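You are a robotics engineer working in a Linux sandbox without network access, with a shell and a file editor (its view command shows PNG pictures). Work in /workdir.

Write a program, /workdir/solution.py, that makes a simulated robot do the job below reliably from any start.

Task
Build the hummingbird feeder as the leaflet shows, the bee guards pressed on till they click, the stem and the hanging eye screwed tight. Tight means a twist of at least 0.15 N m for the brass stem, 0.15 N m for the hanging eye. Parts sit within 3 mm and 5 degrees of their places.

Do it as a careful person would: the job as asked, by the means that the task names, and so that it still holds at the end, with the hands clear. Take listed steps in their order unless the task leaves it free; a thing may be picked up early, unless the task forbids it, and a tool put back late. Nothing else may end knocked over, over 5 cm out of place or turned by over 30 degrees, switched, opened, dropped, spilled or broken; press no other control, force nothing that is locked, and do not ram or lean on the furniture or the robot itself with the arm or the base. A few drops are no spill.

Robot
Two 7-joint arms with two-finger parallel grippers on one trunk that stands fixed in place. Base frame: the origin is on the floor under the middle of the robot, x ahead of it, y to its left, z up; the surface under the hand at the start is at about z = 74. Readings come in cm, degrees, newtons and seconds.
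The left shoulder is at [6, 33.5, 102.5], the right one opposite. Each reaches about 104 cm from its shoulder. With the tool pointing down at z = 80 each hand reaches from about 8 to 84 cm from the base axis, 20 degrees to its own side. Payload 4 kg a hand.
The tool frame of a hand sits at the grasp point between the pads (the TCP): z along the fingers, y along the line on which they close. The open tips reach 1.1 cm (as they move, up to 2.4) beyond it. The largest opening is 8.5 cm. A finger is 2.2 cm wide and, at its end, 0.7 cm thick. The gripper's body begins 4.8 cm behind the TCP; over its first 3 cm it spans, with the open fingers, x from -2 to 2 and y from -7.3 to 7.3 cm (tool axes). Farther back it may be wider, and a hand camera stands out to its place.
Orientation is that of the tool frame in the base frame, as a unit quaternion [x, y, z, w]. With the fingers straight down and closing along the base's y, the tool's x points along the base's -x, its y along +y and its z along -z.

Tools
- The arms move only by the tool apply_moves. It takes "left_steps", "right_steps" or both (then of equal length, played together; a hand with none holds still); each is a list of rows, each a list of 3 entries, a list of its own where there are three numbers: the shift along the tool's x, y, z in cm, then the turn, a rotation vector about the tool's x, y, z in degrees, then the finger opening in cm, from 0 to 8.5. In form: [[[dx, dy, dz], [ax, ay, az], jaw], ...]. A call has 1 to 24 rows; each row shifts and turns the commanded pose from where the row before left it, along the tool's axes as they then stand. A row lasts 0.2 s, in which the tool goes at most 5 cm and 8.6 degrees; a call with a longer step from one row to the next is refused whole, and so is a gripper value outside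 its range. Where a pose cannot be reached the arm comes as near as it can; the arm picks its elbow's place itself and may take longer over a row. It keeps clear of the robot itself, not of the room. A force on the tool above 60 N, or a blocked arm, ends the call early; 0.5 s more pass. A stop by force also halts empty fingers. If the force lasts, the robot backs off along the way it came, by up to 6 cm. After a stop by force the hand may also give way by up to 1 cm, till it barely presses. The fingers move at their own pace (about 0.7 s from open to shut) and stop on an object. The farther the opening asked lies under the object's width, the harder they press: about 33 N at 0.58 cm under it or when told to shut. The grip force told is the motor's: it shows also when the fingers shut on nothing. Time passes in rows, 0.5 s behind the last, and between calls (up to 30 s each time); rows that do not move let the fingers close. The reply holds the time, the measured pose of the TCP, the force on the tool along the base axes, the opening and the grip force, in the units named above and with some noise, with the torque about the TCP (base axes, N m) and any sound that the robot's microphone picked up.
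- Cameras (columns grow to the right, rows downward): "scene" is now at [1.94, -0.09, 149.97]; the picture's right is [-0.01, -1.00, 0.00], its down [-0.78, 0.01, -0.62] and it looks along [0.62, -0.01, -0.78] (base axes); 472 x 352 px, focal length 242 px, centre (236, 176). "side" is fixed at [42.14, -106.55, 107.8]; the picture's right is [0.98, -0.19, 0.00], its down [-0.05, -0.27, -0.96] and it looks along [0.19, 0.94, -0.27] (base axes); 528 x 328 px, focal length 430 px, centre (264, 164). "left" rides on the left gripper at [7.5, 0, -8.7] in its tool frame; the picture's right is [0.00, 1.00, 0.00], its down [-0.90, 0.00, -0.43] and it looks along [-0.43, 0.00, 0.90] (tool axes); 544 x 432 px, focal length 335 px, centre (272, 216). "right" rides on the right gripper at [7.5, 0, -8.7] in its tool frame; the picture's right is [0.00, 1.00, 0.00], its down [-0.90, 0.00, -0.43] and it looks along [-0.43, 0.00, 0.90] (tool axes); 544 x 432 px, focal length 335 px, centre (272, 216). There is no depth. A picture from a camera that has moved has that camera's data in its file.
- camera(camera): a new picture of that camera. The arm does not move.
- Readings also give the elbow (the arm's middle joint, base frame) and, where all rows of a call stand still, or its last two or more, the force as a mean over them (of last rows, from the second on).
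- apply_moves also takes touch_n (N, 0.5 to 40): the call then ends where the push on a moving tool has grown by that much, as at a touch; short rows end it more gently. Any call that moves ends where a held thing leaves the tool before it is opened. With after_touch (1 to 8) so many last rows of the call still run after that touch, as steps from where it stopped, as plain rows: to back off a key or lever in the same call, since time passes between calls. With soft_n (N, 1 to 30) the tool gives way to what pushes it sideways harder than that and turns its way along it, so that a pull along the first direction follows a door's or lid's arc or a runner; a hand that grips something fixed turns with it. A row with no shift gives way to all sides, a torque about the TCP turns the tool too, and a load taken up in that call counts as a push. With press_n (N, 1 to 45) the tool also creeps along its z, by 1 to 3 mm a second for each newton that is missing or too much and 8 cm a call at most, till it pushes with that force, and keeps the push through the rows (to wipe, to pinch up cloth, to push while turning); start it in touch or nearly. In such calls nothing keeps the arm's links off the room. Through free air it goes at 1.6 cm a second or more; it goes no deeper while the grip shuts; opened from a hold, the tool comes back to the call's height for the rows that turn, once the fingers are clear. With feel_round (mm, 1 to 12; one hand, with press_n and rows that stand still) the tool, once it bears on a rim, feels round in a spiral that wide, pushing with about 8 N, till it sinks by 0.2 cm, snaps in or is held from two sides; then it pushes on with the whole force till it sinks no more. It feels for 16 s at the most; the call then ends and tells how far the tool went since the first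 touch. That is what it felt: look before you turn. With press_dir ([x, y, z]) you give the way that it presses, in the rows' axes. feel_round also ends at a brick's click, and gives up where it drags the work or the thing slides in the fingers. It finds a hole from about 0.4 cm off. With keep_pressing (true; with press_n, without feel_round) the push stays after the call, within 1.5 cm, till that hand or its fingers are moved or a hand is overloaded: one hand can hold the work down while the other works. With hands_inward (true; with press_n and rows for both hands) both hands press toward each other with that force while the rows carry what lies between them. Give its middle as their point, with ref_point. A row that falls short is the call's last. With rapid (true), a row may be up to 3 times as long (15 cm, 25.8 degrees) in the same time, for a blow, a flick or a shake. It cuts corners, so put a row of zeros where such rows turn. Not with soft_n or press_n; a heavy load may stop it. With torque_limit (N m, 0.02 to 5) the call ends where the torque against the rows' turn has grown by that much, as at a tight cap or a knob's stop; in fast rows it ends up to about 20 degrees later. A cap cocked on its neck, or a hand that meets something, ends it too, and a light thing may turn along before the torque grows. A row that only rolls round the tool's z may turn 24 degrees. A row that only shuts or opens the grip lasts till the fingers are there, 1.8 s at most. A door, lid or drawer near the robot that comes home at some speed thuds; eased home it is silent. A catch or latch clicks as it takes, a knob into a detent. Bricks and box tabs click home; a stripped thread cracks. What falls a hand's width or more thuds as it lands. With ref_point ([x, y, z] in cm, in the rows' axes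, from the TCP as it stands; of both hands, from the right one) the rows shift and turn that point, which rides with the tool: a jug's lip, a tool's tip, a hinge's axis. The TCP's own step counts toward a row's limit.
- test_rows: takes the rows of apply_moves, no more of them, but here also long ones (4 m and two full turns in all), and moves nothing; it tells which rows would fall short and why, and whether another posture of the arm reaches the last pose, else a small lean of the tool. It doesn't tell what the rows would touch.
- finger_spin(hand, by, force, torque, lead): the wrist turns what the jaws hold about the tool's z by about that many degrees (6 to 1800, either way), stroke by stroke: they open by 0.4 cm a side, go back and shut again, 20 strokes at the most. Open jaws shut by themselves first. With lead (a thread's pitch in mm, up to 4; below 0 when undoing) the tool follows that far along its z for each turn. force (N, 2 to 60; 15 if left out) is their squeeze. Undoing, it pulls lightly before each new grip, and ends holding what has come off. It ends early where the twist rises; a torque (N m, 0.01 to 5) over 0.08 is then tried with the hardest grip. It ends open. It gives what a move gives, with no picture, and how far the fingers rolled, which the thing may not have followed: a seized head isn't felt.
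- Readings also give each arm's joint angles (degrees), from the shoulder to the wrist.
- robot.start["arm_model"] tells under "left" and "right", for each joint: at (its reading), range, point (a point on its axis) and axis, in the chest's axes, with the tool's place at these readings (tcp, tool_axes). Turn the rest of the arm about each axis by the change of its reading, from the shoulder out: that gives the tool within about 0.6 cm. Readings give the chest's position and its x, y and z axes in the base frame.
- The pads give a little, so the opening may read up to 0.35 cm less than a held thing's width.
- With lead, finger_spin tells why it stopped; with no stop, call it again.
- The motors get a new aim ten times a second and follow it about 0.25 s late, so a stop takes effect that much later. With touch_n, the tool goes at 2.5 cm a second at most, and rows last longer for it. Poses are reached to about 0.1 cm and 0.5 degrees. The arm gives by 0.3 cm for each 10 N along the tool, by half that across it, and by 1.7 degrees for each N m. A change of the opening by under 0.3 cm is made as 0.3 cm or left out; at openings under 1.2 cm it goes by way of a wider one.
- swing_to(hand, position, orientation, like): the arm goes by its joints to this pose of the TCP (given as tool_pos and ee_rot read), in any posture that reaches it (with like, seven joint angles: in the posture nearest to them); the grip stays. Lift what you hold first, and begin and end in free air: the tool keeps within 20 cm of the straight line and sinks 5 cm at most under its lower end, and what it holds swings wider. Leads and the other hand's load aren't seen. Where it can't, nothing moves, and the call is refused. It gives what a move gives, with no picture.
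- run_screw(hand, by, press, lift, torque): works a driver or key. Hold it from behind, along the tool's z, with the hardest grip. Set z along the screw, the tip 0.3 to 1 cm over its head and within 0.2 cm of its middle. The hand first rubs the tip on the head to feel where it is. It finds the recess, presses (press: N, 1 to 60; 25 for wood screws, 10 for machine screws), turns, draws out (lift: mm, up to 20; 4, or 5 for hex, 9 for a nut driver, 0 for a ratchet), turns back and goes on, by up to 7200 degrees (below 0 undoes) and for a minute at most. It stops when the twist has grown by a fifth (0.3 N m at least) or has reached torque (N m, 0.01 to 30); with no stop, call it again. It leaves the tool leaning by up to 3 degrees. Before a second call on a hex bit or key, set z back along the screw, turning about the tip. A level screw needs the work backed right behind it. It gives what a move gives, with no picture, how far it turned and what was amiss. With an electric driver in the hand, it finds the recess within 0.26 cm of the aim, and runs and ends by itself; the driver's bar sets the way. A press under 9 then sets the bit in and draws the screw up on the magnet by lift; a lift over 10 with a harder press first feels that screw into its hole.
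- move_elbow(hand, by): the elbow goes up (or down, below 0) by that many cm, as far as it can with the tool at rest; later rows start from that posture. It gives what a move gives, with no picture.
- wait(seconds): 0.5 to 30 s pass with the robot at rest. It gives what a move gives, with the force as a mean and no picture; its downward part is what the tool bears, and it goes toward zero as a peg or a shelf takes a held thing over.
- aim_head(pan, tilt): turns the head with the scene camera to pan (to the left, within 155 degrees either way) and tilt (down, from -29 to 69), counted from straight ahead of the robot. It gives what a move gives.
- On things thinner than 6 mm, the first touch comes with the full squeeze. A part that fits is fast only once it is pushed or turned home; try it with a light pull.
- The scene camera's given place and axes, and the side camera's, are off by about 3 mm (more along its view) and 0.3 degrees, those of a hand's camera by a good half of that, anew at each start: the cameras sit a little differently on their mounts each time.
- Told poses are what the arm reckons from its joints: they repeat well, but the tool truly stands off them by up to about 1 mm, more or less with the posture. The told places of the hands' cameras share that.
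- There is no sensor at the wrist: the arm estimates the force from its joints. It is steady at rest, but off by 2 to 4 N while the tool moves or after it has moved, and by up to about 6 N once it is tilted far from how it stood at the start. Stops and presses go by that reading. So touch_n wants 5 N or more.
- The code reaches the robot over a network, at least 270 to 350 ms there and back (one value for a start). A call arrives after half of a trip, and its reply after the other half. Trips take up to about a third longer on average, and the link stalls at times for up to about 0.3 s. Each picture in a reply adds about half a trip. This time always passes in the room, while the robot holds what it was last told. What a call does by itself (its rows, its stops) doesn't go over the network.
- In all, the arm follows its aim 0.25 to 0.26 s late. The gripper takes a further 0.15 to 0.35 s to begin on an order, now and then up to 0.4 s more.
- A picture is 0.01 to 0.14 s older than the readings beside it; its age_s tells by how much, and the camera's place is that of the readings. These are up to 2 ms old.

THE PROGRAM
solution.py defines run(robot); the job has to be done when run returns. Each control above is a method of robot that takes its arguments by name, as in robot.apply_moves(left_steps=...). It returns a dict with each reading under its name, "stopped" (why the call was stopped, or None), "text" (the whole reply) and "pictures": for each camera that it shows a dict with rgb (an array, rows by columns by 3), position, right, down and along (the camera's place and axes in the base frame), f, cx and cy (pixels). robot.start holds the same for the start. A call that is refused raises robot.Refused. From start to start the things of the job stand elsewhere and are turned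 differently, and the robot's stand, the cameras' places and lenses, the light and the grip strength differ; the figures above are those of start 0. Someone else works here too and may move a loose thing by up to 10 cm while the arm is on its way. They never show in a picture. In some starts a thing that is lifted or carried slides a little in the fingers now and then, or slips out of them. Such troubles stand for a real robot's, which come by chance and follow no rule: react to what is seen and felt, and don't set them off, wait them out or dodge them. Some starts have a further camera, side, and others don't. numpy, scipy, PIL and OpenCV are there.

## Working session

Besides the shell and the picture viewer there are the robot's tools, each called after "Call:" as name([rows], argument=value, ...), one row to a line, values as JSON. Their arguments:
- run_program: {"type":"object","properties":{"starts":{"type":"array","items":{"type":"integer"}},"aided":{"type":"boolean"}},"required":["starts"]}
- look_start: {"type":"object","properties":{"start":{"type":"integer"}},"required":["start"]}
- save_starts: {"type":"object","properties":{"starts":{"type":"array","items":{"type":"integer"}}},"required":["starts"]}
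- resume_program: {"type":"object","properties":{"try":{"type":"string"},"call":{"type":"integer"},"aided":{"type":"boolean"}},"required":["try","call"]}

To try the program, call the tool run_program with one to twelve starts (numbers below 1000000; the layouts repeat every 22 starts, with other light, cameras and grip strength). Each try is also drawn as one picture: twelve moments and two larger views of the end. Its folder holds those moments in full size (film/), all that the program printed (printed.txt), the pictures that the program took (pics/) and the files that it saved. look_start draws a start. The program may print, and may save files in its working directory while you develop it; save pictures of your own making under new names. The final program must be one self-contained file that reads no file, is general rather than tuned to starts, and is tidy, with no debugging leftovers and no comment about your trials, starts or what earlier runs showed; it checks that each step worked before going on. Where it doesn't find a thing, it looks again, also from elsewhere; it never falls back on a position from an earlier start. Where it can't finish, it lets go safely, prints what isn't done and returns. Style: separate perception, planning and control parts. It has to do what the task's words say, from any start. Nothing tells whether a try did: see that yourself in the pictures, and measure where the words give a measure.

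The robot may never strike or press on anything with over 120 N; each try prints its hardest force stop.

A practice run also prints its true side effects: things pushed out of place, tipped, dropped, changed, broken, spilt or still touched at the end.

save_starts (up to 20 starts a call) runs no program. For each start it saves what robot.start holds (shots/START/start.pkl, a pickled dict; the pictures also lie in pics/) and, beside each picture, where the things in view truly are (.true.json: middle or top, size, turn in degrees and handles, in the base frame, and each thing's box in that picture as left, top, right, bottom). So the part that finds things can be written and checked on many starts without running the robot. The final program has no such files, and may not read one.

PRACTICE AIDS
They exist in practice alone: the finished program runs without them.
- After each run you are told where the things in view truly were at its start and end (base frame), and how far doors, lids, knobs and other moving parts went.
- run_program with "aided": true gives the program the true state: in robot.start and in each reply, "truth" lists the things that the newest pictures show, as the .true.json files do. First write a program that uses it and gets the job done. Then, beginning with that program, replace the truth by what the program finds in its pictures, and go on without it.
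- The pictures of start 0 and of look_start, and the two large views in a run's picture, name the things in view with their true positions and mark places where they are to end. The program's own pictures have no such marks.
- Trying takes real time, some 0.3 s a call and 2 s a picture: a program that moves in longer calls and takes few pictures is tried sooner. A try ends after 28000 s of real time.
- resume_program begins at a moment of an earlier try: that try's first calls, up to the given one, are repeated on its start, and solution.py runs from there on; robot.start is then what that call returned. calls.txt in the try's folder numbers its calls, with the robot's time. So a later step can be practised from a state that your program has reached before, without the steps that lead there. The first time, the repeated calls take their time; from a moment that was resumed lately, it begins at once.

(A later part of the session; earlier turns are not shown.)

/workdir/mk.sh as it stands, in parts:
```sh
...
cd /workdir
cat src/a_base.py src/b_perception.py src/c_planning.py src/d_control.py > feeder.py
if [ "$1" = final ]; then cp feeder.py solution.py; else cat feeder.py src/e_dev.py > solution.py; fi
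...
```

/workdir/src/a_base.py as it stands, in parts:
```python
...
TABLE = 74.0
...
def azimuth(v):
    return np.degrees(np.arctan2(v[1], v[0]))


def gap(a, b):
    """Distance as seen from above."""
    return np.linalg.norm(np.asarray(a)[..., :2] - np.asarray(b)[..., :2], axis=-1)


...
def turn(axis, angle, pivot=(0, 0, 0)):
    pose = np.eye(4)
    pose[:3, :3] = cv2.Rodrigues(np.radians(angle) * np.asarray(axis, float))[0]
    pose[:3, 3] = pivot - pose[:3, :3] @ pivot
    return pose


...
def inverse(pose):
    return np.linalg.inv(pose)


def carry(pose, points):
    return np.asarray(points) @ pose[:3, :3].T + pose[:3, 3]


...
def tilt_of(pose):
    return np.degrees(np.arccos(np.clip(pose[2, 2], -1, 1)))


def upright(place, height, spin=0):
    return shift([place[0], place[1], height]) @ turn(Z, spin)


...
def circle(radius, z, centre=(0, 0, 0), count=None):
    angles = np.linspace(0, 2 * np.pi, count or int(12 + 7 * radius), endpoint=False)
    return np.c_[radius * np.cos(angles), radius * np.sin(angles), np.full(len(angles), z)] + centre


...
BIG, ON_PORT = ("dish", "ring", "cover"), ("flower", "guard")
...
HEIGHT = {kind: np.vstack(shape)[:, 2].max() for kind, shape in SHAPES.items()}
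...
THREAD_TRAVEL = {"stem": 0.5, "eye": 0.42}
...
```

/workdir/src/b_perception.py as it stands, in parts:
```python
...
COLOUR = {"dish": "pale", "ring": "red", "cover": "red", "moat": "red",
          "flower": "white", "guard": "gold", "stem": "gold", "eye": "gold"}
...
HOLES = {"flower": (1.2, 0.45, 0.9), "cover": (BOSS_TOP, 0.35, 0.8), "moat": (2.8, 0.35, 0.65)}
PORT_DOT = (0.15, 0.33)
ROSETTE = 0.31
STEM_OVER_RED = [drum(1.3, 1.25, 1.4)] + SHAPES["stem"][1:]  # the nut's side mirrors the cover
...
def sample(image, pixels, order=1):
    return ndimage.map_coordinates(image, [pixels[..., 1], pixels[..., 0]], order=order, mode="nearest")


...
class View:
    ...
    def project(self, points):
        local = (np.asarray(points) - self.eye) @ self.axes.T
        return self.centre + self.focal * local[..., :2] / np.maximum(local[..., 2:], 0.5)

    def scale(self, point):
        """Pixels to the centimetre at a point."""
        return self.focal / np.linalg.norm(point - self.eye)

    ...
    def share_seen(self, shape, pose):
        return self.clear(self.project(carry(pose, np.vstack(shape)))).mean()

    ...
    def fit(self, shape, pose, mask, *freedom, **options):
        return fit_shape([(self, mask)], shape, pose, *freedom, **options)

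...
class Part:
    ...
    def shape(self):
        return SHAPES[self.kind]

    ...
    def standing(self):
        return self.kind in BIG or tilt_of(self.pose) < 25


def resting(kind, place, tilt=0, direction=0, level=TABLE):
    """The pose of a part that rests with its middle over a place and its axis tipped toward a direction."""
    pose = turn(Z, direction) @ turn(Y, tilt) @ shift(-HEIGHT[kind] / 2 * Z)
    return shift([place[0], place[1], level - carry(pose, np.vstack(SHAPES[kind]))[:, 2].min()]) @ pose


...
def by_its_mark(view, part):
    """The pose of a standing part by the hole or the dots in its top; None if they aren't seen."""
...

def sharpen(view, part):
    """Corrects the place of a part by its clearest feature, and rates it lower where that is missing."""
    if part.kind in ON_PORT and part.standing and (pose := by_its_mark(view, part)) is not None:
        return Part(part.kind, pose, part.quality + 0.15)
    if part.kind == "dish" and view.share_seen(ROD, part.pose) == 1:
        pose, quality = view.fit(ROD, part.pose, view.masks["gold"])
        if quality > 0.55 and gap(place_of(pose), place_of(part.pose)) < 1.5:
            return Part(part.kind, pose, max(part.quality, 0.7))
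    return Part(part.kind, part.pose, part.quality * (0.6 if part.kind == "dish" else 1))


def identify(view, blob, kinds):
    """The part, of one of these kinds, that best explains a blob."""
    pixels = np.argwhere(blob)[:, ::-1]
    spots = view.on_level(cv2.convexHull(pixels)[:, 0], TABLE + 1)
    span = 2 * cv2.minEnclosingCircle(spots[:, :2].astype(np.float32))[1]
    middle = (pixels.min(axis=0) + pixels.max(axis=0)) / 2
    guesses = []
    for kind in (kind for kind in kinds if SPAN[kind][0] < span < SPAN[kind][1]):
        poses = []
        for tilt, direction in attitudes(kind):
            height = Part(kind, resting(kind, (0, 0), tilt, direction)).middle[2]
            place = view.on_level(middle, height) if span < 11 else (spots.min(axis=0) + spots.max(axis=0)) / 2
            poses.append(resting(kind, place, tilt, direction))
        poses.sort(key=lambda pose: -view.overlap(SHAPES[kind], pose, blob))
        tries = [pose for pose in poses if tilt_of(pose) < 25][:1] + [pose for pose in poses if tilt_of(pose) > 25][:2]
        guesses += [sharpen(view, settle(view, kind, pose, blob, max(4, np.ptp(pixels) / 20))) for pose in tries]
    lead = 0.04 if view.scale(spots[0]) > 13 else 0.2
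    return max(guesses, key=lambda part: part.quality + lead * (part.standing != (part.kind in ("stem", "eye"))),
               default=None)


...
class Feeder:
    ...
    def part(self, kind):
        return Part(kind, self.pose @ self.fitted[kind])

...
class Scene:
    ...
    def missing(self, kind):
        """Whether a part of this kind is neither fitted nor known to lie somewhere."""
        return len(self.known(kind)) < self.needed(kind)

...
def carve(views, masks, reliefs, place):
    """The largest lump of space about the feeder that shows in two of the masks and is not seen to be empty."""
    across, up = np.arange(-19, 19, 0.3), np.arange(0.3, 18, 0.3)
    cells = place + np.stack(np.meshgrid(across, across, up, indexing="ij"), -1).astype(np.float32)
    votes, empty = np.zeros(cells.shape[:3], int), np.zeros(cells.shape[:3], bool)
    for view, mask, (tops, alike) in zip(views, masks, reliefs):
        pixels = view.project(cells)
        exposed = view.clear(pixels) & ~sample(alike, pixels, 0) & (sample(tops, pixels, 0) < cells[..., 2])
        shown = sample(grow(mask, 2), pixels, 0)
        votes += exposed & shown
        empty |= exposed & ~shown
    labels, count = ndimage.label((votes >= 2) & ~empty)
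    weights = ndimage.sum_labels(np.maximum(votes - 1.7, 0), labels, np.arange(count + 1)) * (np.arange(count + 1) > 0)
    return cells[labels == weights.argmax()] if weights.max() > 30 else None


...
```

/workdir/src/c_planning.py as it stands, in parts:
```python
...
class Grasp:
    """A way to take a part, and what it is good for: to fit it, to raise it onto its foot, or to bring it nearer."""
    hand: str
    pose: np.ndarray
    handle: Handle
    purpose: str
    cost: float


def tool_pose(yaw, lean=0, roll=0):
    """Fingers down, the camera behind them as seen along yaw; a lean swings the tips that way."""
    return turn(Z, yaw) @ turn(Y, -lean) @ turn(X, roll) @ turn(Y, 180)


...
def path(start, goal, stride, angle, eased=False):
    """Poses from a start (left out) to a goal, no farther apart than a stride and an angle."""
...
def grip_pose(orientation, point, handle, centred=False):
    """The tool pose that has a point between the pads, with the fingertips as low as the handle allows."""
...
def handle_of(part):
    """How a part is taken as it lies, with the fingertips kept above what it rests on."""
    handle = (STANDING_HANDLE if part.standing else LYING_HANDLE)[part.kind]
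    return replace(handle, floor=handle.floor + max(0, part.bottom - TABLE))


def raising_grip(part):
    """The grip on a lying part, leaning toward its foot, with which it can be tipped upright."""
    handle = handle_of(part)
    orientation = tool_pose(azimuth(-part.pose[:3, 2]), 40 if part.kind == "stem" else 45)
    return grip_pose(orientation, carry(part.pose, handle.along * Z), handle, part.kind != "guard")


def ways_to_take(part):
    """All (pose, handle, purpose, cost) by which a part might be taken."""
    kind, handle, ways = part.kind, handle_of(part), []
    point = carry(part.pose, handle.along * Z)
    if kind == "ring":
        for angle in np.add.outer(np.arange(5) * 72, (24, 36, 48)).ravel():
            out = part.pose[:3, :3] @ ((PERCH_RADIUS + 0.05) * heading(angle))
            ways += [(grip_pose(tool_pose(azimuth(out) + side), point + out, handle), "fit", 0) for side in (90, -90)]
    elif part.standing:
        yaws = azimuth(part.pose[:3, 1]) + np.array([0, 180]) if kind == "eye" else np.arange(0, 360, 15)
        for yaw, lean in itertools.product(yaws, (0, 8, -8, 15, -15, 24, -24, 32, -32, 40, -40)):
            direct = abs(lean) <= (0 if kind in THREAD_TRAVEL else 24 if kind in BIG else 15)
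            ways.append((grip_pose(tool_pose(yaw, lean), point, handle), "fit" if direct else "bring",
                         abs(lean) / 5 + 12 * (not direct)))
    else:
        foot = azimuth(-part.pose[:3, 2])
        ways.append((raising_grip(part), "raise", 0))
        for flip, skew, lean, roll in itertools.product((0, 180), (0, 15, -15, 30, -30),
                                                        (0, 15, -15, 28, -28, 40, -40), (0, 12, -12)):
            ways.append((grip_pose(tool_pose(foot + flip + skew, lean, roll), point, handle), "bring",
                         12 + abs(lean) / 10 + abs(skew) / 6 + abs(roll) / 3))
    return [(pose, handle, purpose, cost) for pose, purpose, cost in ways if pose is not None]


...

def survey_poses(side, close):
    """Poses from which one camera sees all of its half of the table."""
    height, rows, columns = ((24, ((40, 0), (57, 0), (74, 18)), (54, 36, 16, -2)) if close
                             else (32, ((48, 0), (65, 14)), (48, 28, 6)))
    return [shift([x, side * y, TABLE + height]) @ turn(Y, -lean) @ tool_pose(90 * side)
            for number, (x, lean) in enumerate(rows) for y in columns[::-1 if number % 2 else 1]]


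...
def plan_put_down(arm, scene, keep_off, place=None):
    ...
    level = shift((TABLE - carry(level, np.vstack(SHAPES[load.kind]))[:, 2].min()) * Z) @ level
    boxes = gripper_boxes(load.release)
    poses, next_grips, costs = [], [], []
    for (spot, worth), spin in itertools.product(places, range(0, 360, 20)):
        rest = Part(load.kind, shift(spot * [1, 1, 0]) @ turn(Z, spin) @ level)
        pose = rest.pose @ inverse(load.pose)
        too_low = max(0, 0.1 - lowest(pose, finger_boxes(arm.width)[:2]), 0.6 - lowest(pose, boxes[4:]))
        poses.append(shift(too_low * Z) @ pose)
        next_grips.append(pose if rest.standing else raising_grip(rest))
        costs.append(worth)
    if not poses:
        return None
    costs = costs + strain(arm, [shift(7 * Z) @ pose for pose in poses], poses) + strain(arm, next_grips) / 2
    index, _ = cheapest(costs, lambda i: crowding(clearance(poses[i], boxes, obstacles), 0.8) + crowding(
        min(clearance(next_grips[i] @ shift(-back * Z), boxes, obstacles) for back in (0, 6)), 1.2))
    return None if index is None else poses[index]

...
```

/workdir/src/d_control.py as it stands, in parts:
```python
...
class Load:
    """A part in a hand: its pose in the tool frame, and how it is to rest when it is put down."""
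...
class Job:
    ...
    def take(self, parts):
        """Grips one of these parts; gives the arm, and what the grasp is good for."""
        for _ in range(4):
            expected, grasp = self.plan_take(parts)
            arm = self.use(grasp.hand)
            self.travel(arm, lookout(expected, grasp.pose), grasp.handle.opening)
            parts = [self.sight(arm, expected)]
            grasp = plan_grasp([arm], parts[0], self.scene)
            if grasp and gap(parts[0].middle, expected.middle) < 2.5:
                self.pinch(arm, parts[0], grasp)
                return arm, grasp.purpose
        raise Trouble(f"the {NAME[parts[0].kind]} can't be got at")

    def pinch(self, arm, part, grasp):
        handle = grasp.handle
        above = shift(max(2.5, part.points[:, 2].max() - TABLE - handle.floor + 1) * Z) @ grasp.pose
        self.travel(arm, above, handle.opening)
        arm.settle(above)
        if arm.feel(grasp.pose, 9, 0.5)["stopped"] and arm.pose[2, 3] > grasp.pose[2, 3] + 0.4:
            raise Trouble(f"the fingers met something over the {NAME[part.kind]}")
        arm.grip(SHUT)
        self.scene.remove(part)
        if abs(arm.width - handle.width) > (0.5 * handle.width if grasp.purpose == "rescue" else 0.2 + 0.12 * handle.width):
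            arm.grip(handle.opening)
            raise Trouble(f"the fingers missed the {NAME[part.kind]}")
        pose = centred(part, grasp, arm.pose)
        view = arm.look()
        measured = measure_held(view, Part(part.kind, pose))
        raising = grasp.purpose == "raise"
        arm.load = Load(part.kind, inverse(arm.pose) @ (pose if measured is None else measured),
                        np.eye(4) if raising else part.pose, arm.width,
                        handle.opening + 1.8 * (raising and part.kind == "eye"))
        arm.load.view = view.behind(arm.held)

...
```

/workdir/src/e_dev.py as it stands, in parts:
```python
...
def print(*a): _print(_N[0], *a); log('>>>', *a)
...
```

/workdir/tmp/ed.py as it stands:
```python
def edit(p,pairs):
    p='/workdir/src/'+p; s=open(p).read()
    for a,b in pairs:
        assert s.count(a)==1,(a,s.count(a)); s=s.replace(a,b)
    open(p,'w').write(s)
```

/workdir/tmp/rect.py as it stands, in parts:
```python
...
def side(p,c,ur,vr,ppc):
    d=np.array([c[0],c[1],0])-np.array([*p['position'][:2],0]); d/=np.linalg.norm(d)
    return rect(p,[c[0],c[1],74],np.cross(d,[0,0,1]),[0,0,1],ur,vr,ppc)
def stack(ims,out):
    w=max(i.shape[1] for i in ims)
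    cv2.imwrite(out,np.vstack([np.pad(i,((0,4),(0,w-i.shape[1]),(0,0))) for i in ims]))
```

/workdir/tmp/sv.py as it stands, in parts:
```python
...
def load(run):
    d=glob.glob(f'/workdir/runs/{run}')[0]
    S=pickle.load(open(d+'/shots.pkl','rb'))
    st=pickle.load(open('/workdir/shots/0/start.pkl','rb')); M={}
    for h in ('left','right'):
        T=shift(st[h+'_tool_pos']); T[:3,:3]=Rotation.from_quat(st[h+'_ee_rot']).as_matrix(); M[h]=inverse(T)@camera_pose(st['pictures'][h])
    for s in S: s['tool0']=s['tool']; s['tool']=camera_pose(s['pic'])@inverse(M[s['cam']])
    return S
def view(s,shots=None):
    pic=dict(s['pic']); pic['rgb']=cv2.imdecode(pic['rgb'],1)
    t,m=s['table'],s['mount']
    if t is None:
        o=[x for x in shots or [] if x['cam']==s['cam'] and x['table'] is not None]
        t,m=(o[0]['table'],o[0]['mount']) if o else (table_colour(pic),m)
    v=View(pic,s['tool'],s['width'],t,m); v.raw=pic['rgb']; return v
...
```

View /workdir/tmp/m.png

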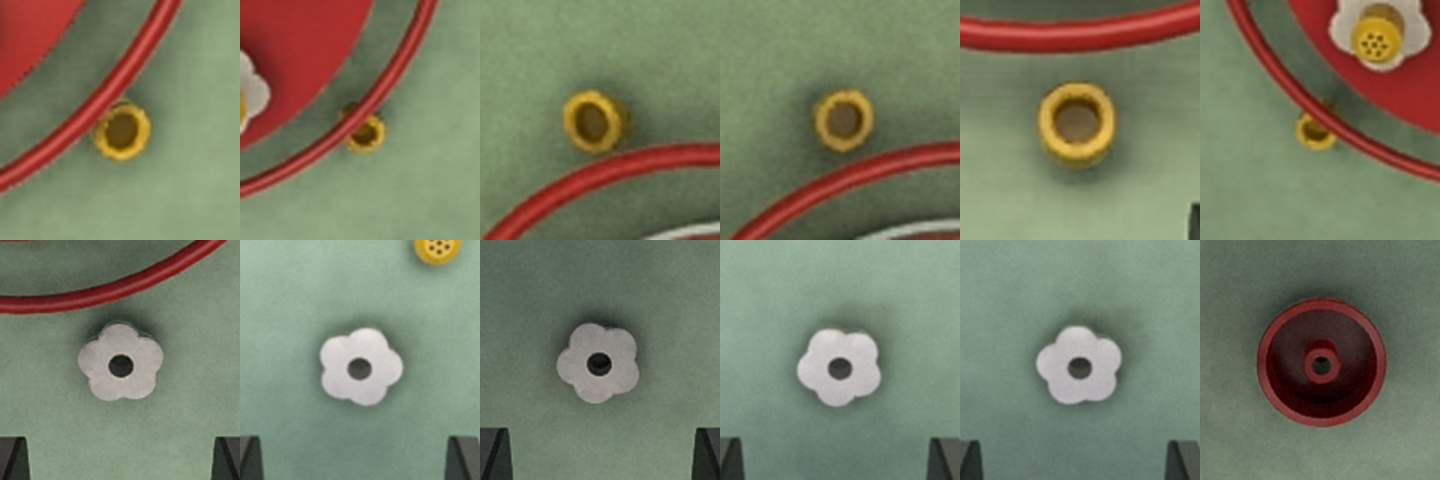

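```bash
cd /workdir && cat > tmp/e2.py <<'E'
import sys; sys.path[:0]=['/workdir/tmp']
from ed import edit
edit('b_perception.py',[
('''PORT_DOT = (0.15, 0.33)
''','''HOLLOWS = {"guard": (0.3, (0.6, 0.7)), "moat": (1.5, (2.2, 2.3, 2.4))}
PORT_DOT = (0.15, 0.33)
'''),
('''        return self.kind in BIG or tilt_of(self.pose) < 25
''','''        return self.kind in BIG or tilt_of(self.pose) < 25

    @property
    def inverted(self):
        return self.kind in (*HOLLOWS, "flower") and tilt_of(self.pose) > 155
'''),
('''def sharpen(view, part):
    """Corrects the place of a part by its clearest feature, and rates it lower where that is missing."""
    if part.kind in ON_PORT and part.standing and (pose := by_its_mark(view, part)) is not None:
        return Part(part.kind, pose, part.quality + 0.15)
''','''def hollowness(view, part):
    """How many times brighter than its inside the rim of a standing guard or moat is."""
    inside, rims = HOLLOWS[part.kind]
    shades = [np.median(sample(view.rgb[..., 0], view.project(carry(part.pose, circle(radius, HEIGHT[part.kind] - 0.15)))))
              for radius in (inside, *rims)]
    return max(shades[1:]) / (shades[0] + 1)


def sharpen(view, part):
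    """Corrects the pose of a part by its clearest feature, and rates it lower where that is missing."""
    if part.kind in HOLLOWS and part.standing and (hollowness(view, part) > 1.35) == (part.kind == "guard"):
        return Part(part.kind, resting(part.kind, part.middle, 180), part.quality + 0.1 * (part.kind == "guard"))
    if part.kind in ON_PORT and part.standing:
        pose = by_its_mark(view, part)
        if pose is not None:
            return Part(part.kind, pose, part.quality + 0.15)
        return Part(part.kind, part.pose, part.quality * (0.75 if view.scale(part.middle) > 16 else 1))
'''),
('''    lead = 0.04 if view.scale(spots[0]) > 13 else 0.2
    return max(guesses, key=lambda part: part.quality + lead * (part.standing != (part.kind in ("stem", "eye"))),
               default=None)''','''    lead = 0.04 if view.scale(spots[0]) > 13 else 0.2
    return max(guesses, default=None, key=lambda part: part.quality + lead * (
        (part.standing or part.inverted) != (part.kind in THREAD_TRAVEL)))'''),
('''    across, up = np.arange(-19, 19, 0.3), np.arange(0.3, 18, 0.3)
    cells = place + np.stack(np.meshgrid(across, across, up, indexing="ij"), -1).astype(np.float32)
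    votes, empty = np.zeros(cells.shape[:3], int), np.zeros(cells.shape[:3], bool)
''','''    across, up = np.arange(-18, 18, 0.3), np.arange(0.3, 18, 0.3)
    cells = place + np.stack(np.meshgrid(across, across, up, indexing="ij"), -1)
    votes, empty = np.zeros(cells.shape[:3], int), gap(cells, place) > np.where(up < 10, 18, 5)
'''),
])
edit('c_planning.py',[
('''to fit it, to raise it onto its foot, or to bring it nearer."""''','''to fit it, to tip it toward its foot, or just to move it."""'''),
('''def raising_grip(part):
    """The grip on a lying part, leaning toward its foot, with which it can be tipped upright."""
    handle = handle_of(part)
    orientation = tool_pose(azimuth(-part.pose[:3, 2]), 40 if part.kind == "stem" else 45)
''','''def raising_grip(part, yaw=None):
    """The leaning grip with which a lying part can be tipped onto its foot, or an inverted one onto its side."""
    handle = handle_of(part)
    orientation = tool_pose(azimuth(-part.pose[:3, 2]) if yaw is None else yaw, 40 if part.kind == "stem" else 45)
'''),
('''    else:
        foot = azimuth(-part.pose[:3, 2])
''','''    elif part.inverted:
        ways += [(raising_grip(part, yaw), "raise", 0) for yaw in range(0, 360, 15)]
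        ways += [(grip_pose(tool_pose(yaw, lean), point, handle), "bring", 12 + abs(lean) / 5)
                 for yaw in range(0, 360, 15) for lean in (0, 15, -15, 30, -30)]
    else:
        foot = azimuth(-part.pose[:3, 2])
'''),
('''def survey_poses(side, close):''','''def next_attitude(part, grasp):
    """How a part is to rest when it is put down from a grasp."""
    if grasp.purpose != "raise":
        return part.pose
    return turn(grasp.pose[:3, 1], 90) @ part.pose if part.inverted else np.eye(4)


def survey_poses(side, close):'''),
('''next_grips.append(pose if rest.standing else raising_grip(rest))''','''next_grips.append(raising_grip(rest) if 60 < tilt_of(rest.pose) < 120 else pose)'''),
])
edit('d_control.py',[
('''        raising = grasp.purpose == "raise"
        arm.load = Load(part.kind, inverse(arm.pose) @ (pose if measured is None else measured),
                        np.eye(4) if raising else part.pose, arm.width,
                        handle.opening + 1.8 * (raising and part.kind == "eye"))
''','''        release = handle.opening + 1.8 * (grasp.purpose == "raise" and part.kind == "eye")
        arm.load = Load(part.kind, inverse(arm.pose) @ (pose if measured is None else measured),
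                        next_attitude(part, grasp), arm.width, release)
'''),
('''        for _ in range(4):
            arm, purpose = self.take(parts)''','''        for _ in range(6):
            arm, purpose = self.take(parts)'''),
])
E
python3 tmp/e2.py && ./mk.sh && cat > tmp/a.py <<'E'
import sys,time; sys.path[:0]=['/workdir/tmp']
from rp import *
R={}
for k in range(8):
    S=load(f'026_start{k}')
    for s in S:
        if not (s['tag'].endswith('sight.look') or 'first_look' in s['tag'] or 'search' in s['tag'] or 'recover.look_over' in s['tag']): continue
        v=view(s,S)
        for t in s['truth'] or []:
            kind={'bee guard':'guard','ant moat':'moat'}.get(t['name'])
            if kind and t['centre'][2]<76 and t['tilt'] in (0,180):
                p=Part(kind,resting(kind,t['centre']))
                if v.share_seen(p.shape,p.pose)<1 or gap(p.middle,v.eye)>1.7*(v.eye[2]-TABLE): continue
                pose,q=v.fit(p.shape,p.pose,v.masks[COLOUR[kind]])
                if q>0.5: R.setdefault((kind,t['tilt'],v.scale(p.middle)>16),[]).append(hollowness(v,Part(kind,pose)))
for k,x in R.items(): print(k,len(x),np.percentile(x,[0,2,10,50,90,98,100]))
E
python3 tmp/a.py
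```

```text
('moat', 0, np.False_) 30 [1.6  1.65 1.82 2.43 2.97 3.23 3.3 ]
('guard', 0, np.False_) 178 [0.89 0.93 0.95 1.02 1.13 1.21 1.46]
('guard', 0, np.True_) 67 [1.04 1.08 1.12 1.22 1.48 1.59 2.41]
('moat', 0, np.True_) 7 [2.48 2.48 2.49 2.71 3.01 3.15 3.19]
('guard', 180, np.False_) 4 [1.63 1.63 1.64 1.69 2.99 3.44 3.55]
('guard', 180, np.True_) 2 [1.98 2.01 2.15 2.85 3.55 3.69 3.72]
```

```bash
cd /workdir; ls; wc -l src/*; cat mk.sh; cat src/a_base.py
```

```text
feeder.py
mk.sh
pics
runs
shots
solution.py
src
start0
tmp
   188 src/a_base.py
   717 src/b_perception.py
   501 src/c_planning.py
   699 src/d_control.py
    98 src/e_dev.py
  2203 total
#!/bin/bash
cd /workdir
cat src/a_base.py src/b_perception.py src/c_planning.py src/d_control.py > feeder.py
if [ "$1" = final ]; then cp feeder.py solution.py; else cat feeder.py src/e_dev.py > solution.py; fi
python3 -c "import ast;ast.parse(open('solution.py').read())"
"""Builds the hummingbird feeder of the leaflet with two arms and their hand cameras.

The file has four parts: models of the parts and the gripper, perception, planning and
control.  Lengths are in cm, angles in degrees, and poses are 4 x 4 matrices in the base frame.
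"""
import copy
import itertools
import re
from contextlib import suppress
from dataclasses import dataclass, replace

import cv2
import numpy as np
from scipy import ndimage
from scipy.optimize import least_squares
from scipy.spatial import cKDTree
from scipy.spatial.transform import Rotation

# ======================================================================================
# Models
# ======================================================================================

TABLE = 74.0
X, Y, Z = np.eye(3)


def unit(v):
    return v / np.linalg.norm(v)


def wrap(angle, period=360):
    return (angle + period / 2) % period - period / 2


def heading(angle):
    return np.array([np.cos(np.radians(angle)), np.sin(np.radians(angle)), 0])


def azimuth(v):
    return np.degrees(np.arctan2(v[1], v[0]))


def gap(a, b):
    """Distance as seen from above."""
    return np.linalg.norm(np.asarray(a)[..., :2] - np.asarray(b)[..., :2], axis=-1)


def shift(v):
    pose = np.eye(4)
    pose[:3, 3] = v
    return pose


def turn(axis, angle, pivot=(0, 0, 0)):
    pose = np.eye(4)
    pose[:3, :3] = cv2.Rodrigues(np.radians(angle) * np.asarray(axis, float))[0]
    pose[:3, 3] = pivot - pose[:3, :3] @ pivot
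    return pose


def rotation_vector(pose):
    return Rotation.from_matrix(pose[:3, :3]).as_rotvec(degrees=True)


def inverse(pose):
    return np.linalg.inv(pose)


def carry(pose, points):
    return np.asarray(points) @ pose[:3, :3].T + pose[:3, 3]


def place_of(pose):
    return pose[:3, 3]


def tilt_of(pose):
    return np.degrees(np.arccos(np.clip(pose[2, 2], -1, 1)))


def upright(place, height, spin=0):
    return shift([place[0], place[1], height]) @ turn(Z, spin)


def at_height(pose, height):
    return shift(Z * (height - pose[2, 3])) @ pose


# A shape is a list of convex pieces, each given by its corner points.  A part's frame has its
# origin in the middle of its foot and z along its axis.

def circle(radius, z, centre=(0, 0, 0), count=None):
    angles = np.linspace(0, 2 * np.pi, count or int(12 + 7 * radius), endpoint=False)
    return np.c_[radius * np.cos(angles), radius * np.sin(angles), np.full(len(angles), z)] + centre


def lathe(*profile, centre=(0, 0, 0)):
    """A convex solid of revolution through these (radius, height) pairs."""
    return np.vstack([circle(radius, z, centre) for radius, z in profile])


def drum(radius, bottom, top, centre=(0, 0, 0)):
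    return lathe((radius, bottom), (radius, top), centre=centre)


def hoop(radius, section, count):
    """A ring about z with this cross-section, given as (outward, upward) pairs."""
    cuts = [np.array([(radius + out) * heading(angle) + up * Z for out, up in section])
            for angle in np.linspace(0, 360, count + 1)]
    return [np.vstack(pair) for pair in zip(cuts, cuts[1:])]


def round_section(radius, z):
    return circle(radius, 0, (0, z, 0), 12)[:, :2]


def box(x, y, z):
    return np.array(list(itertools.product(x, y, z)), float)


def cloud(shape, pitch=0.6):
    """Points spread through a shape, its corners first."""
    points = list(shape)
    for piece in shape:
        ends = piece[::max(1, len(piece) // 40)]
        for share in np.linspace(0, 0.5, int(np.ptp(piece, axis=0).max() / pitch / 2) + 2)[1:]:
            points.append((ends[:, None] * share + ends * (1 - share)).reshape(-1, 3))
    points = np.vstack(points)
    return points[np.unique(np.round(points / pitch), axis=0, return_index=True)[1]]


def fivefold(piece):
    return [carry(turn(Z, 72 * k), piece) for k in range(5)]


BIG, ON_PORT = ("dish", "ring", "cover"), ("flower", "guard")
PORT_RADIUS, PORT_TOP, PLATE_TOP, BOSS_TOP = 5.1, 2.9, 0.85, 2.5
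PERCH_RADIUS, PERCH_HEIGHT = 10.1, 1.28
DISH_BODY = [lathe((6.0, 0), (8.1, 1.3), (8.1, 1.5)), drum(7.38, 1.5, 3.27)]
ROD = [drum(0.25, 3.3, 6.4)]
PERCH = hoop(PERCH_RADIUS, round_section(0.31, PERCH_HEIGHT), 60)
THREAD = [drum(0.25, 5.8, 9.4)]
SHAPES = {
    "dish": DISH_BODY + ROD,
    "ring": PERCH + hoop(7.73, [(-0.2, 0), (0.2, 0), (0.2, 1.27), (-0.2, 1.27)], 48)
    + fivefold(np.vstack([box([7.9], [-0.2, 0.2], [0.9, 1.3]), box([10.0], [-0.2, 0.2], [1.1, 1.5])])),
    "cover": [lathe((7.85, 0), (7.93, 0.4), (7.93, PLATE_TOP)), drum(1.3, PLATE_TOP, BOSS_TOP)]
    + fivefold(drum(0.42, PLATE_TOP, PORT_TOP, (PORT_RADIUS, 0, 0))),
    "stem": [drum(1.3, 0, 1.4), drum(0.4, 1.4, 5.4), drum(0.9, 5.4, 5.8)] + THREAD,
    "flower": fivefold(lathe((0.72, 0), (0.86, 1.2), centre=(0.8, 0, 0))),
    "guard": [lathe((0.81, 0), (0.81, 1.23), (0.47, 1.57))],
    "moat": [lathe((2.28, 0), (2.44, 2.55)), drum(0.7, 2.5, 2.8)],
    "eye": [lathe((1.1, 0), (1.1, 1.3), (0.8, 1.7))]
    + [carry(shift(3.35 * Z) @ turn(Y, 90), piece) for piece in hoop(1.63, round_section(0.22, 0), 24)],
}
HEIGHT = {kind: np.vstack(shape)[:, 2].max() for kind, shape in SHAPES.items()}
CLOUD = {kind: cloud(shape, 0.8 if kind in BIG else 0.35) for kind, shape in SHAPES.items()}
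RADIUS = {kind: max(gap(points, Z).max(), HEIGHT[kind] / 2) for kind, points in CLOUD.items()}

# Heights of a part's foot above the table: where it meets what it goes on, and where it ends.
ENTRY = {"ring": 3.3, "cover": 6.4, "stem": 6.4, "flower": 5.8, "guard": 5.8, "moat": 14.75, "eye": 14.75}
SEAT = {"ring": 1.5, "cover": 2.9, "stem": 5.37, "flower": 3.77, "guard": 5.0, "moat": 11.05, "eye": 13.8}
THREAD_TRAVEL = {"stem": 0.5, "eye": 0.42}
SHORT_OF_SEAT = {"guard": 0.2, **THREAD_TRAVEL}


def finger_end(width):
    """How far the fingertips reach beyond the TCP at this opening."""
    return np.sqrt(5.75 ** 2 - (width / 2 - 0.55) ** 2) - 3.3


def finger_boxes(width):
    """Pads, their backs and the links of both fingers, as (x, y, z) ranges in the tool frame."""
    side, end = width / 2, finger_end(width)
    one = [((-1.1, 1.1), (side, side + 0.75), (end - 3.75, end)),
           ((-0.75, 0.75), (side + 0.75, side + 1.4), (end - 3.75, end - 0.65)),
           ((-2.0, 2.0), (side + 0.3, side + 2.0), (-5.5, end - 3.8)),
           ((-1.4, 1.4), (side + 0.3, side + 3.9), (-6.0, end - 3.9)),
           ((-2.0, 2.0), (0, max(5.2, side + 3.1)), (-8.0, -4.8))]
    return [(x, sorted(sign * np.array(y)), z) for x, y, z in one for sign in (1, -1)]


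def gripper_boxes(width):
    """The fingers, then the body, the block on its back, the camera and the camera's mount."""
    return finger_boxes(width) + [
        ((-3.0, 3.0), (-4.2, 4.2), (-10.0, -8.0)), ((-4.2, 4.2), (-4.2, 4.2), (-31.0, -10.0)),
        ((-5.4, -2.7), (-1.3, 1.3), (-12.0, -8.4)), ((6.7, 9.7), (-1.5, 1.5), (-11.5, -8.3)),
        ((2.0, 8.2), (-2.5, 2.5), (-17.5, -11.0))]
```

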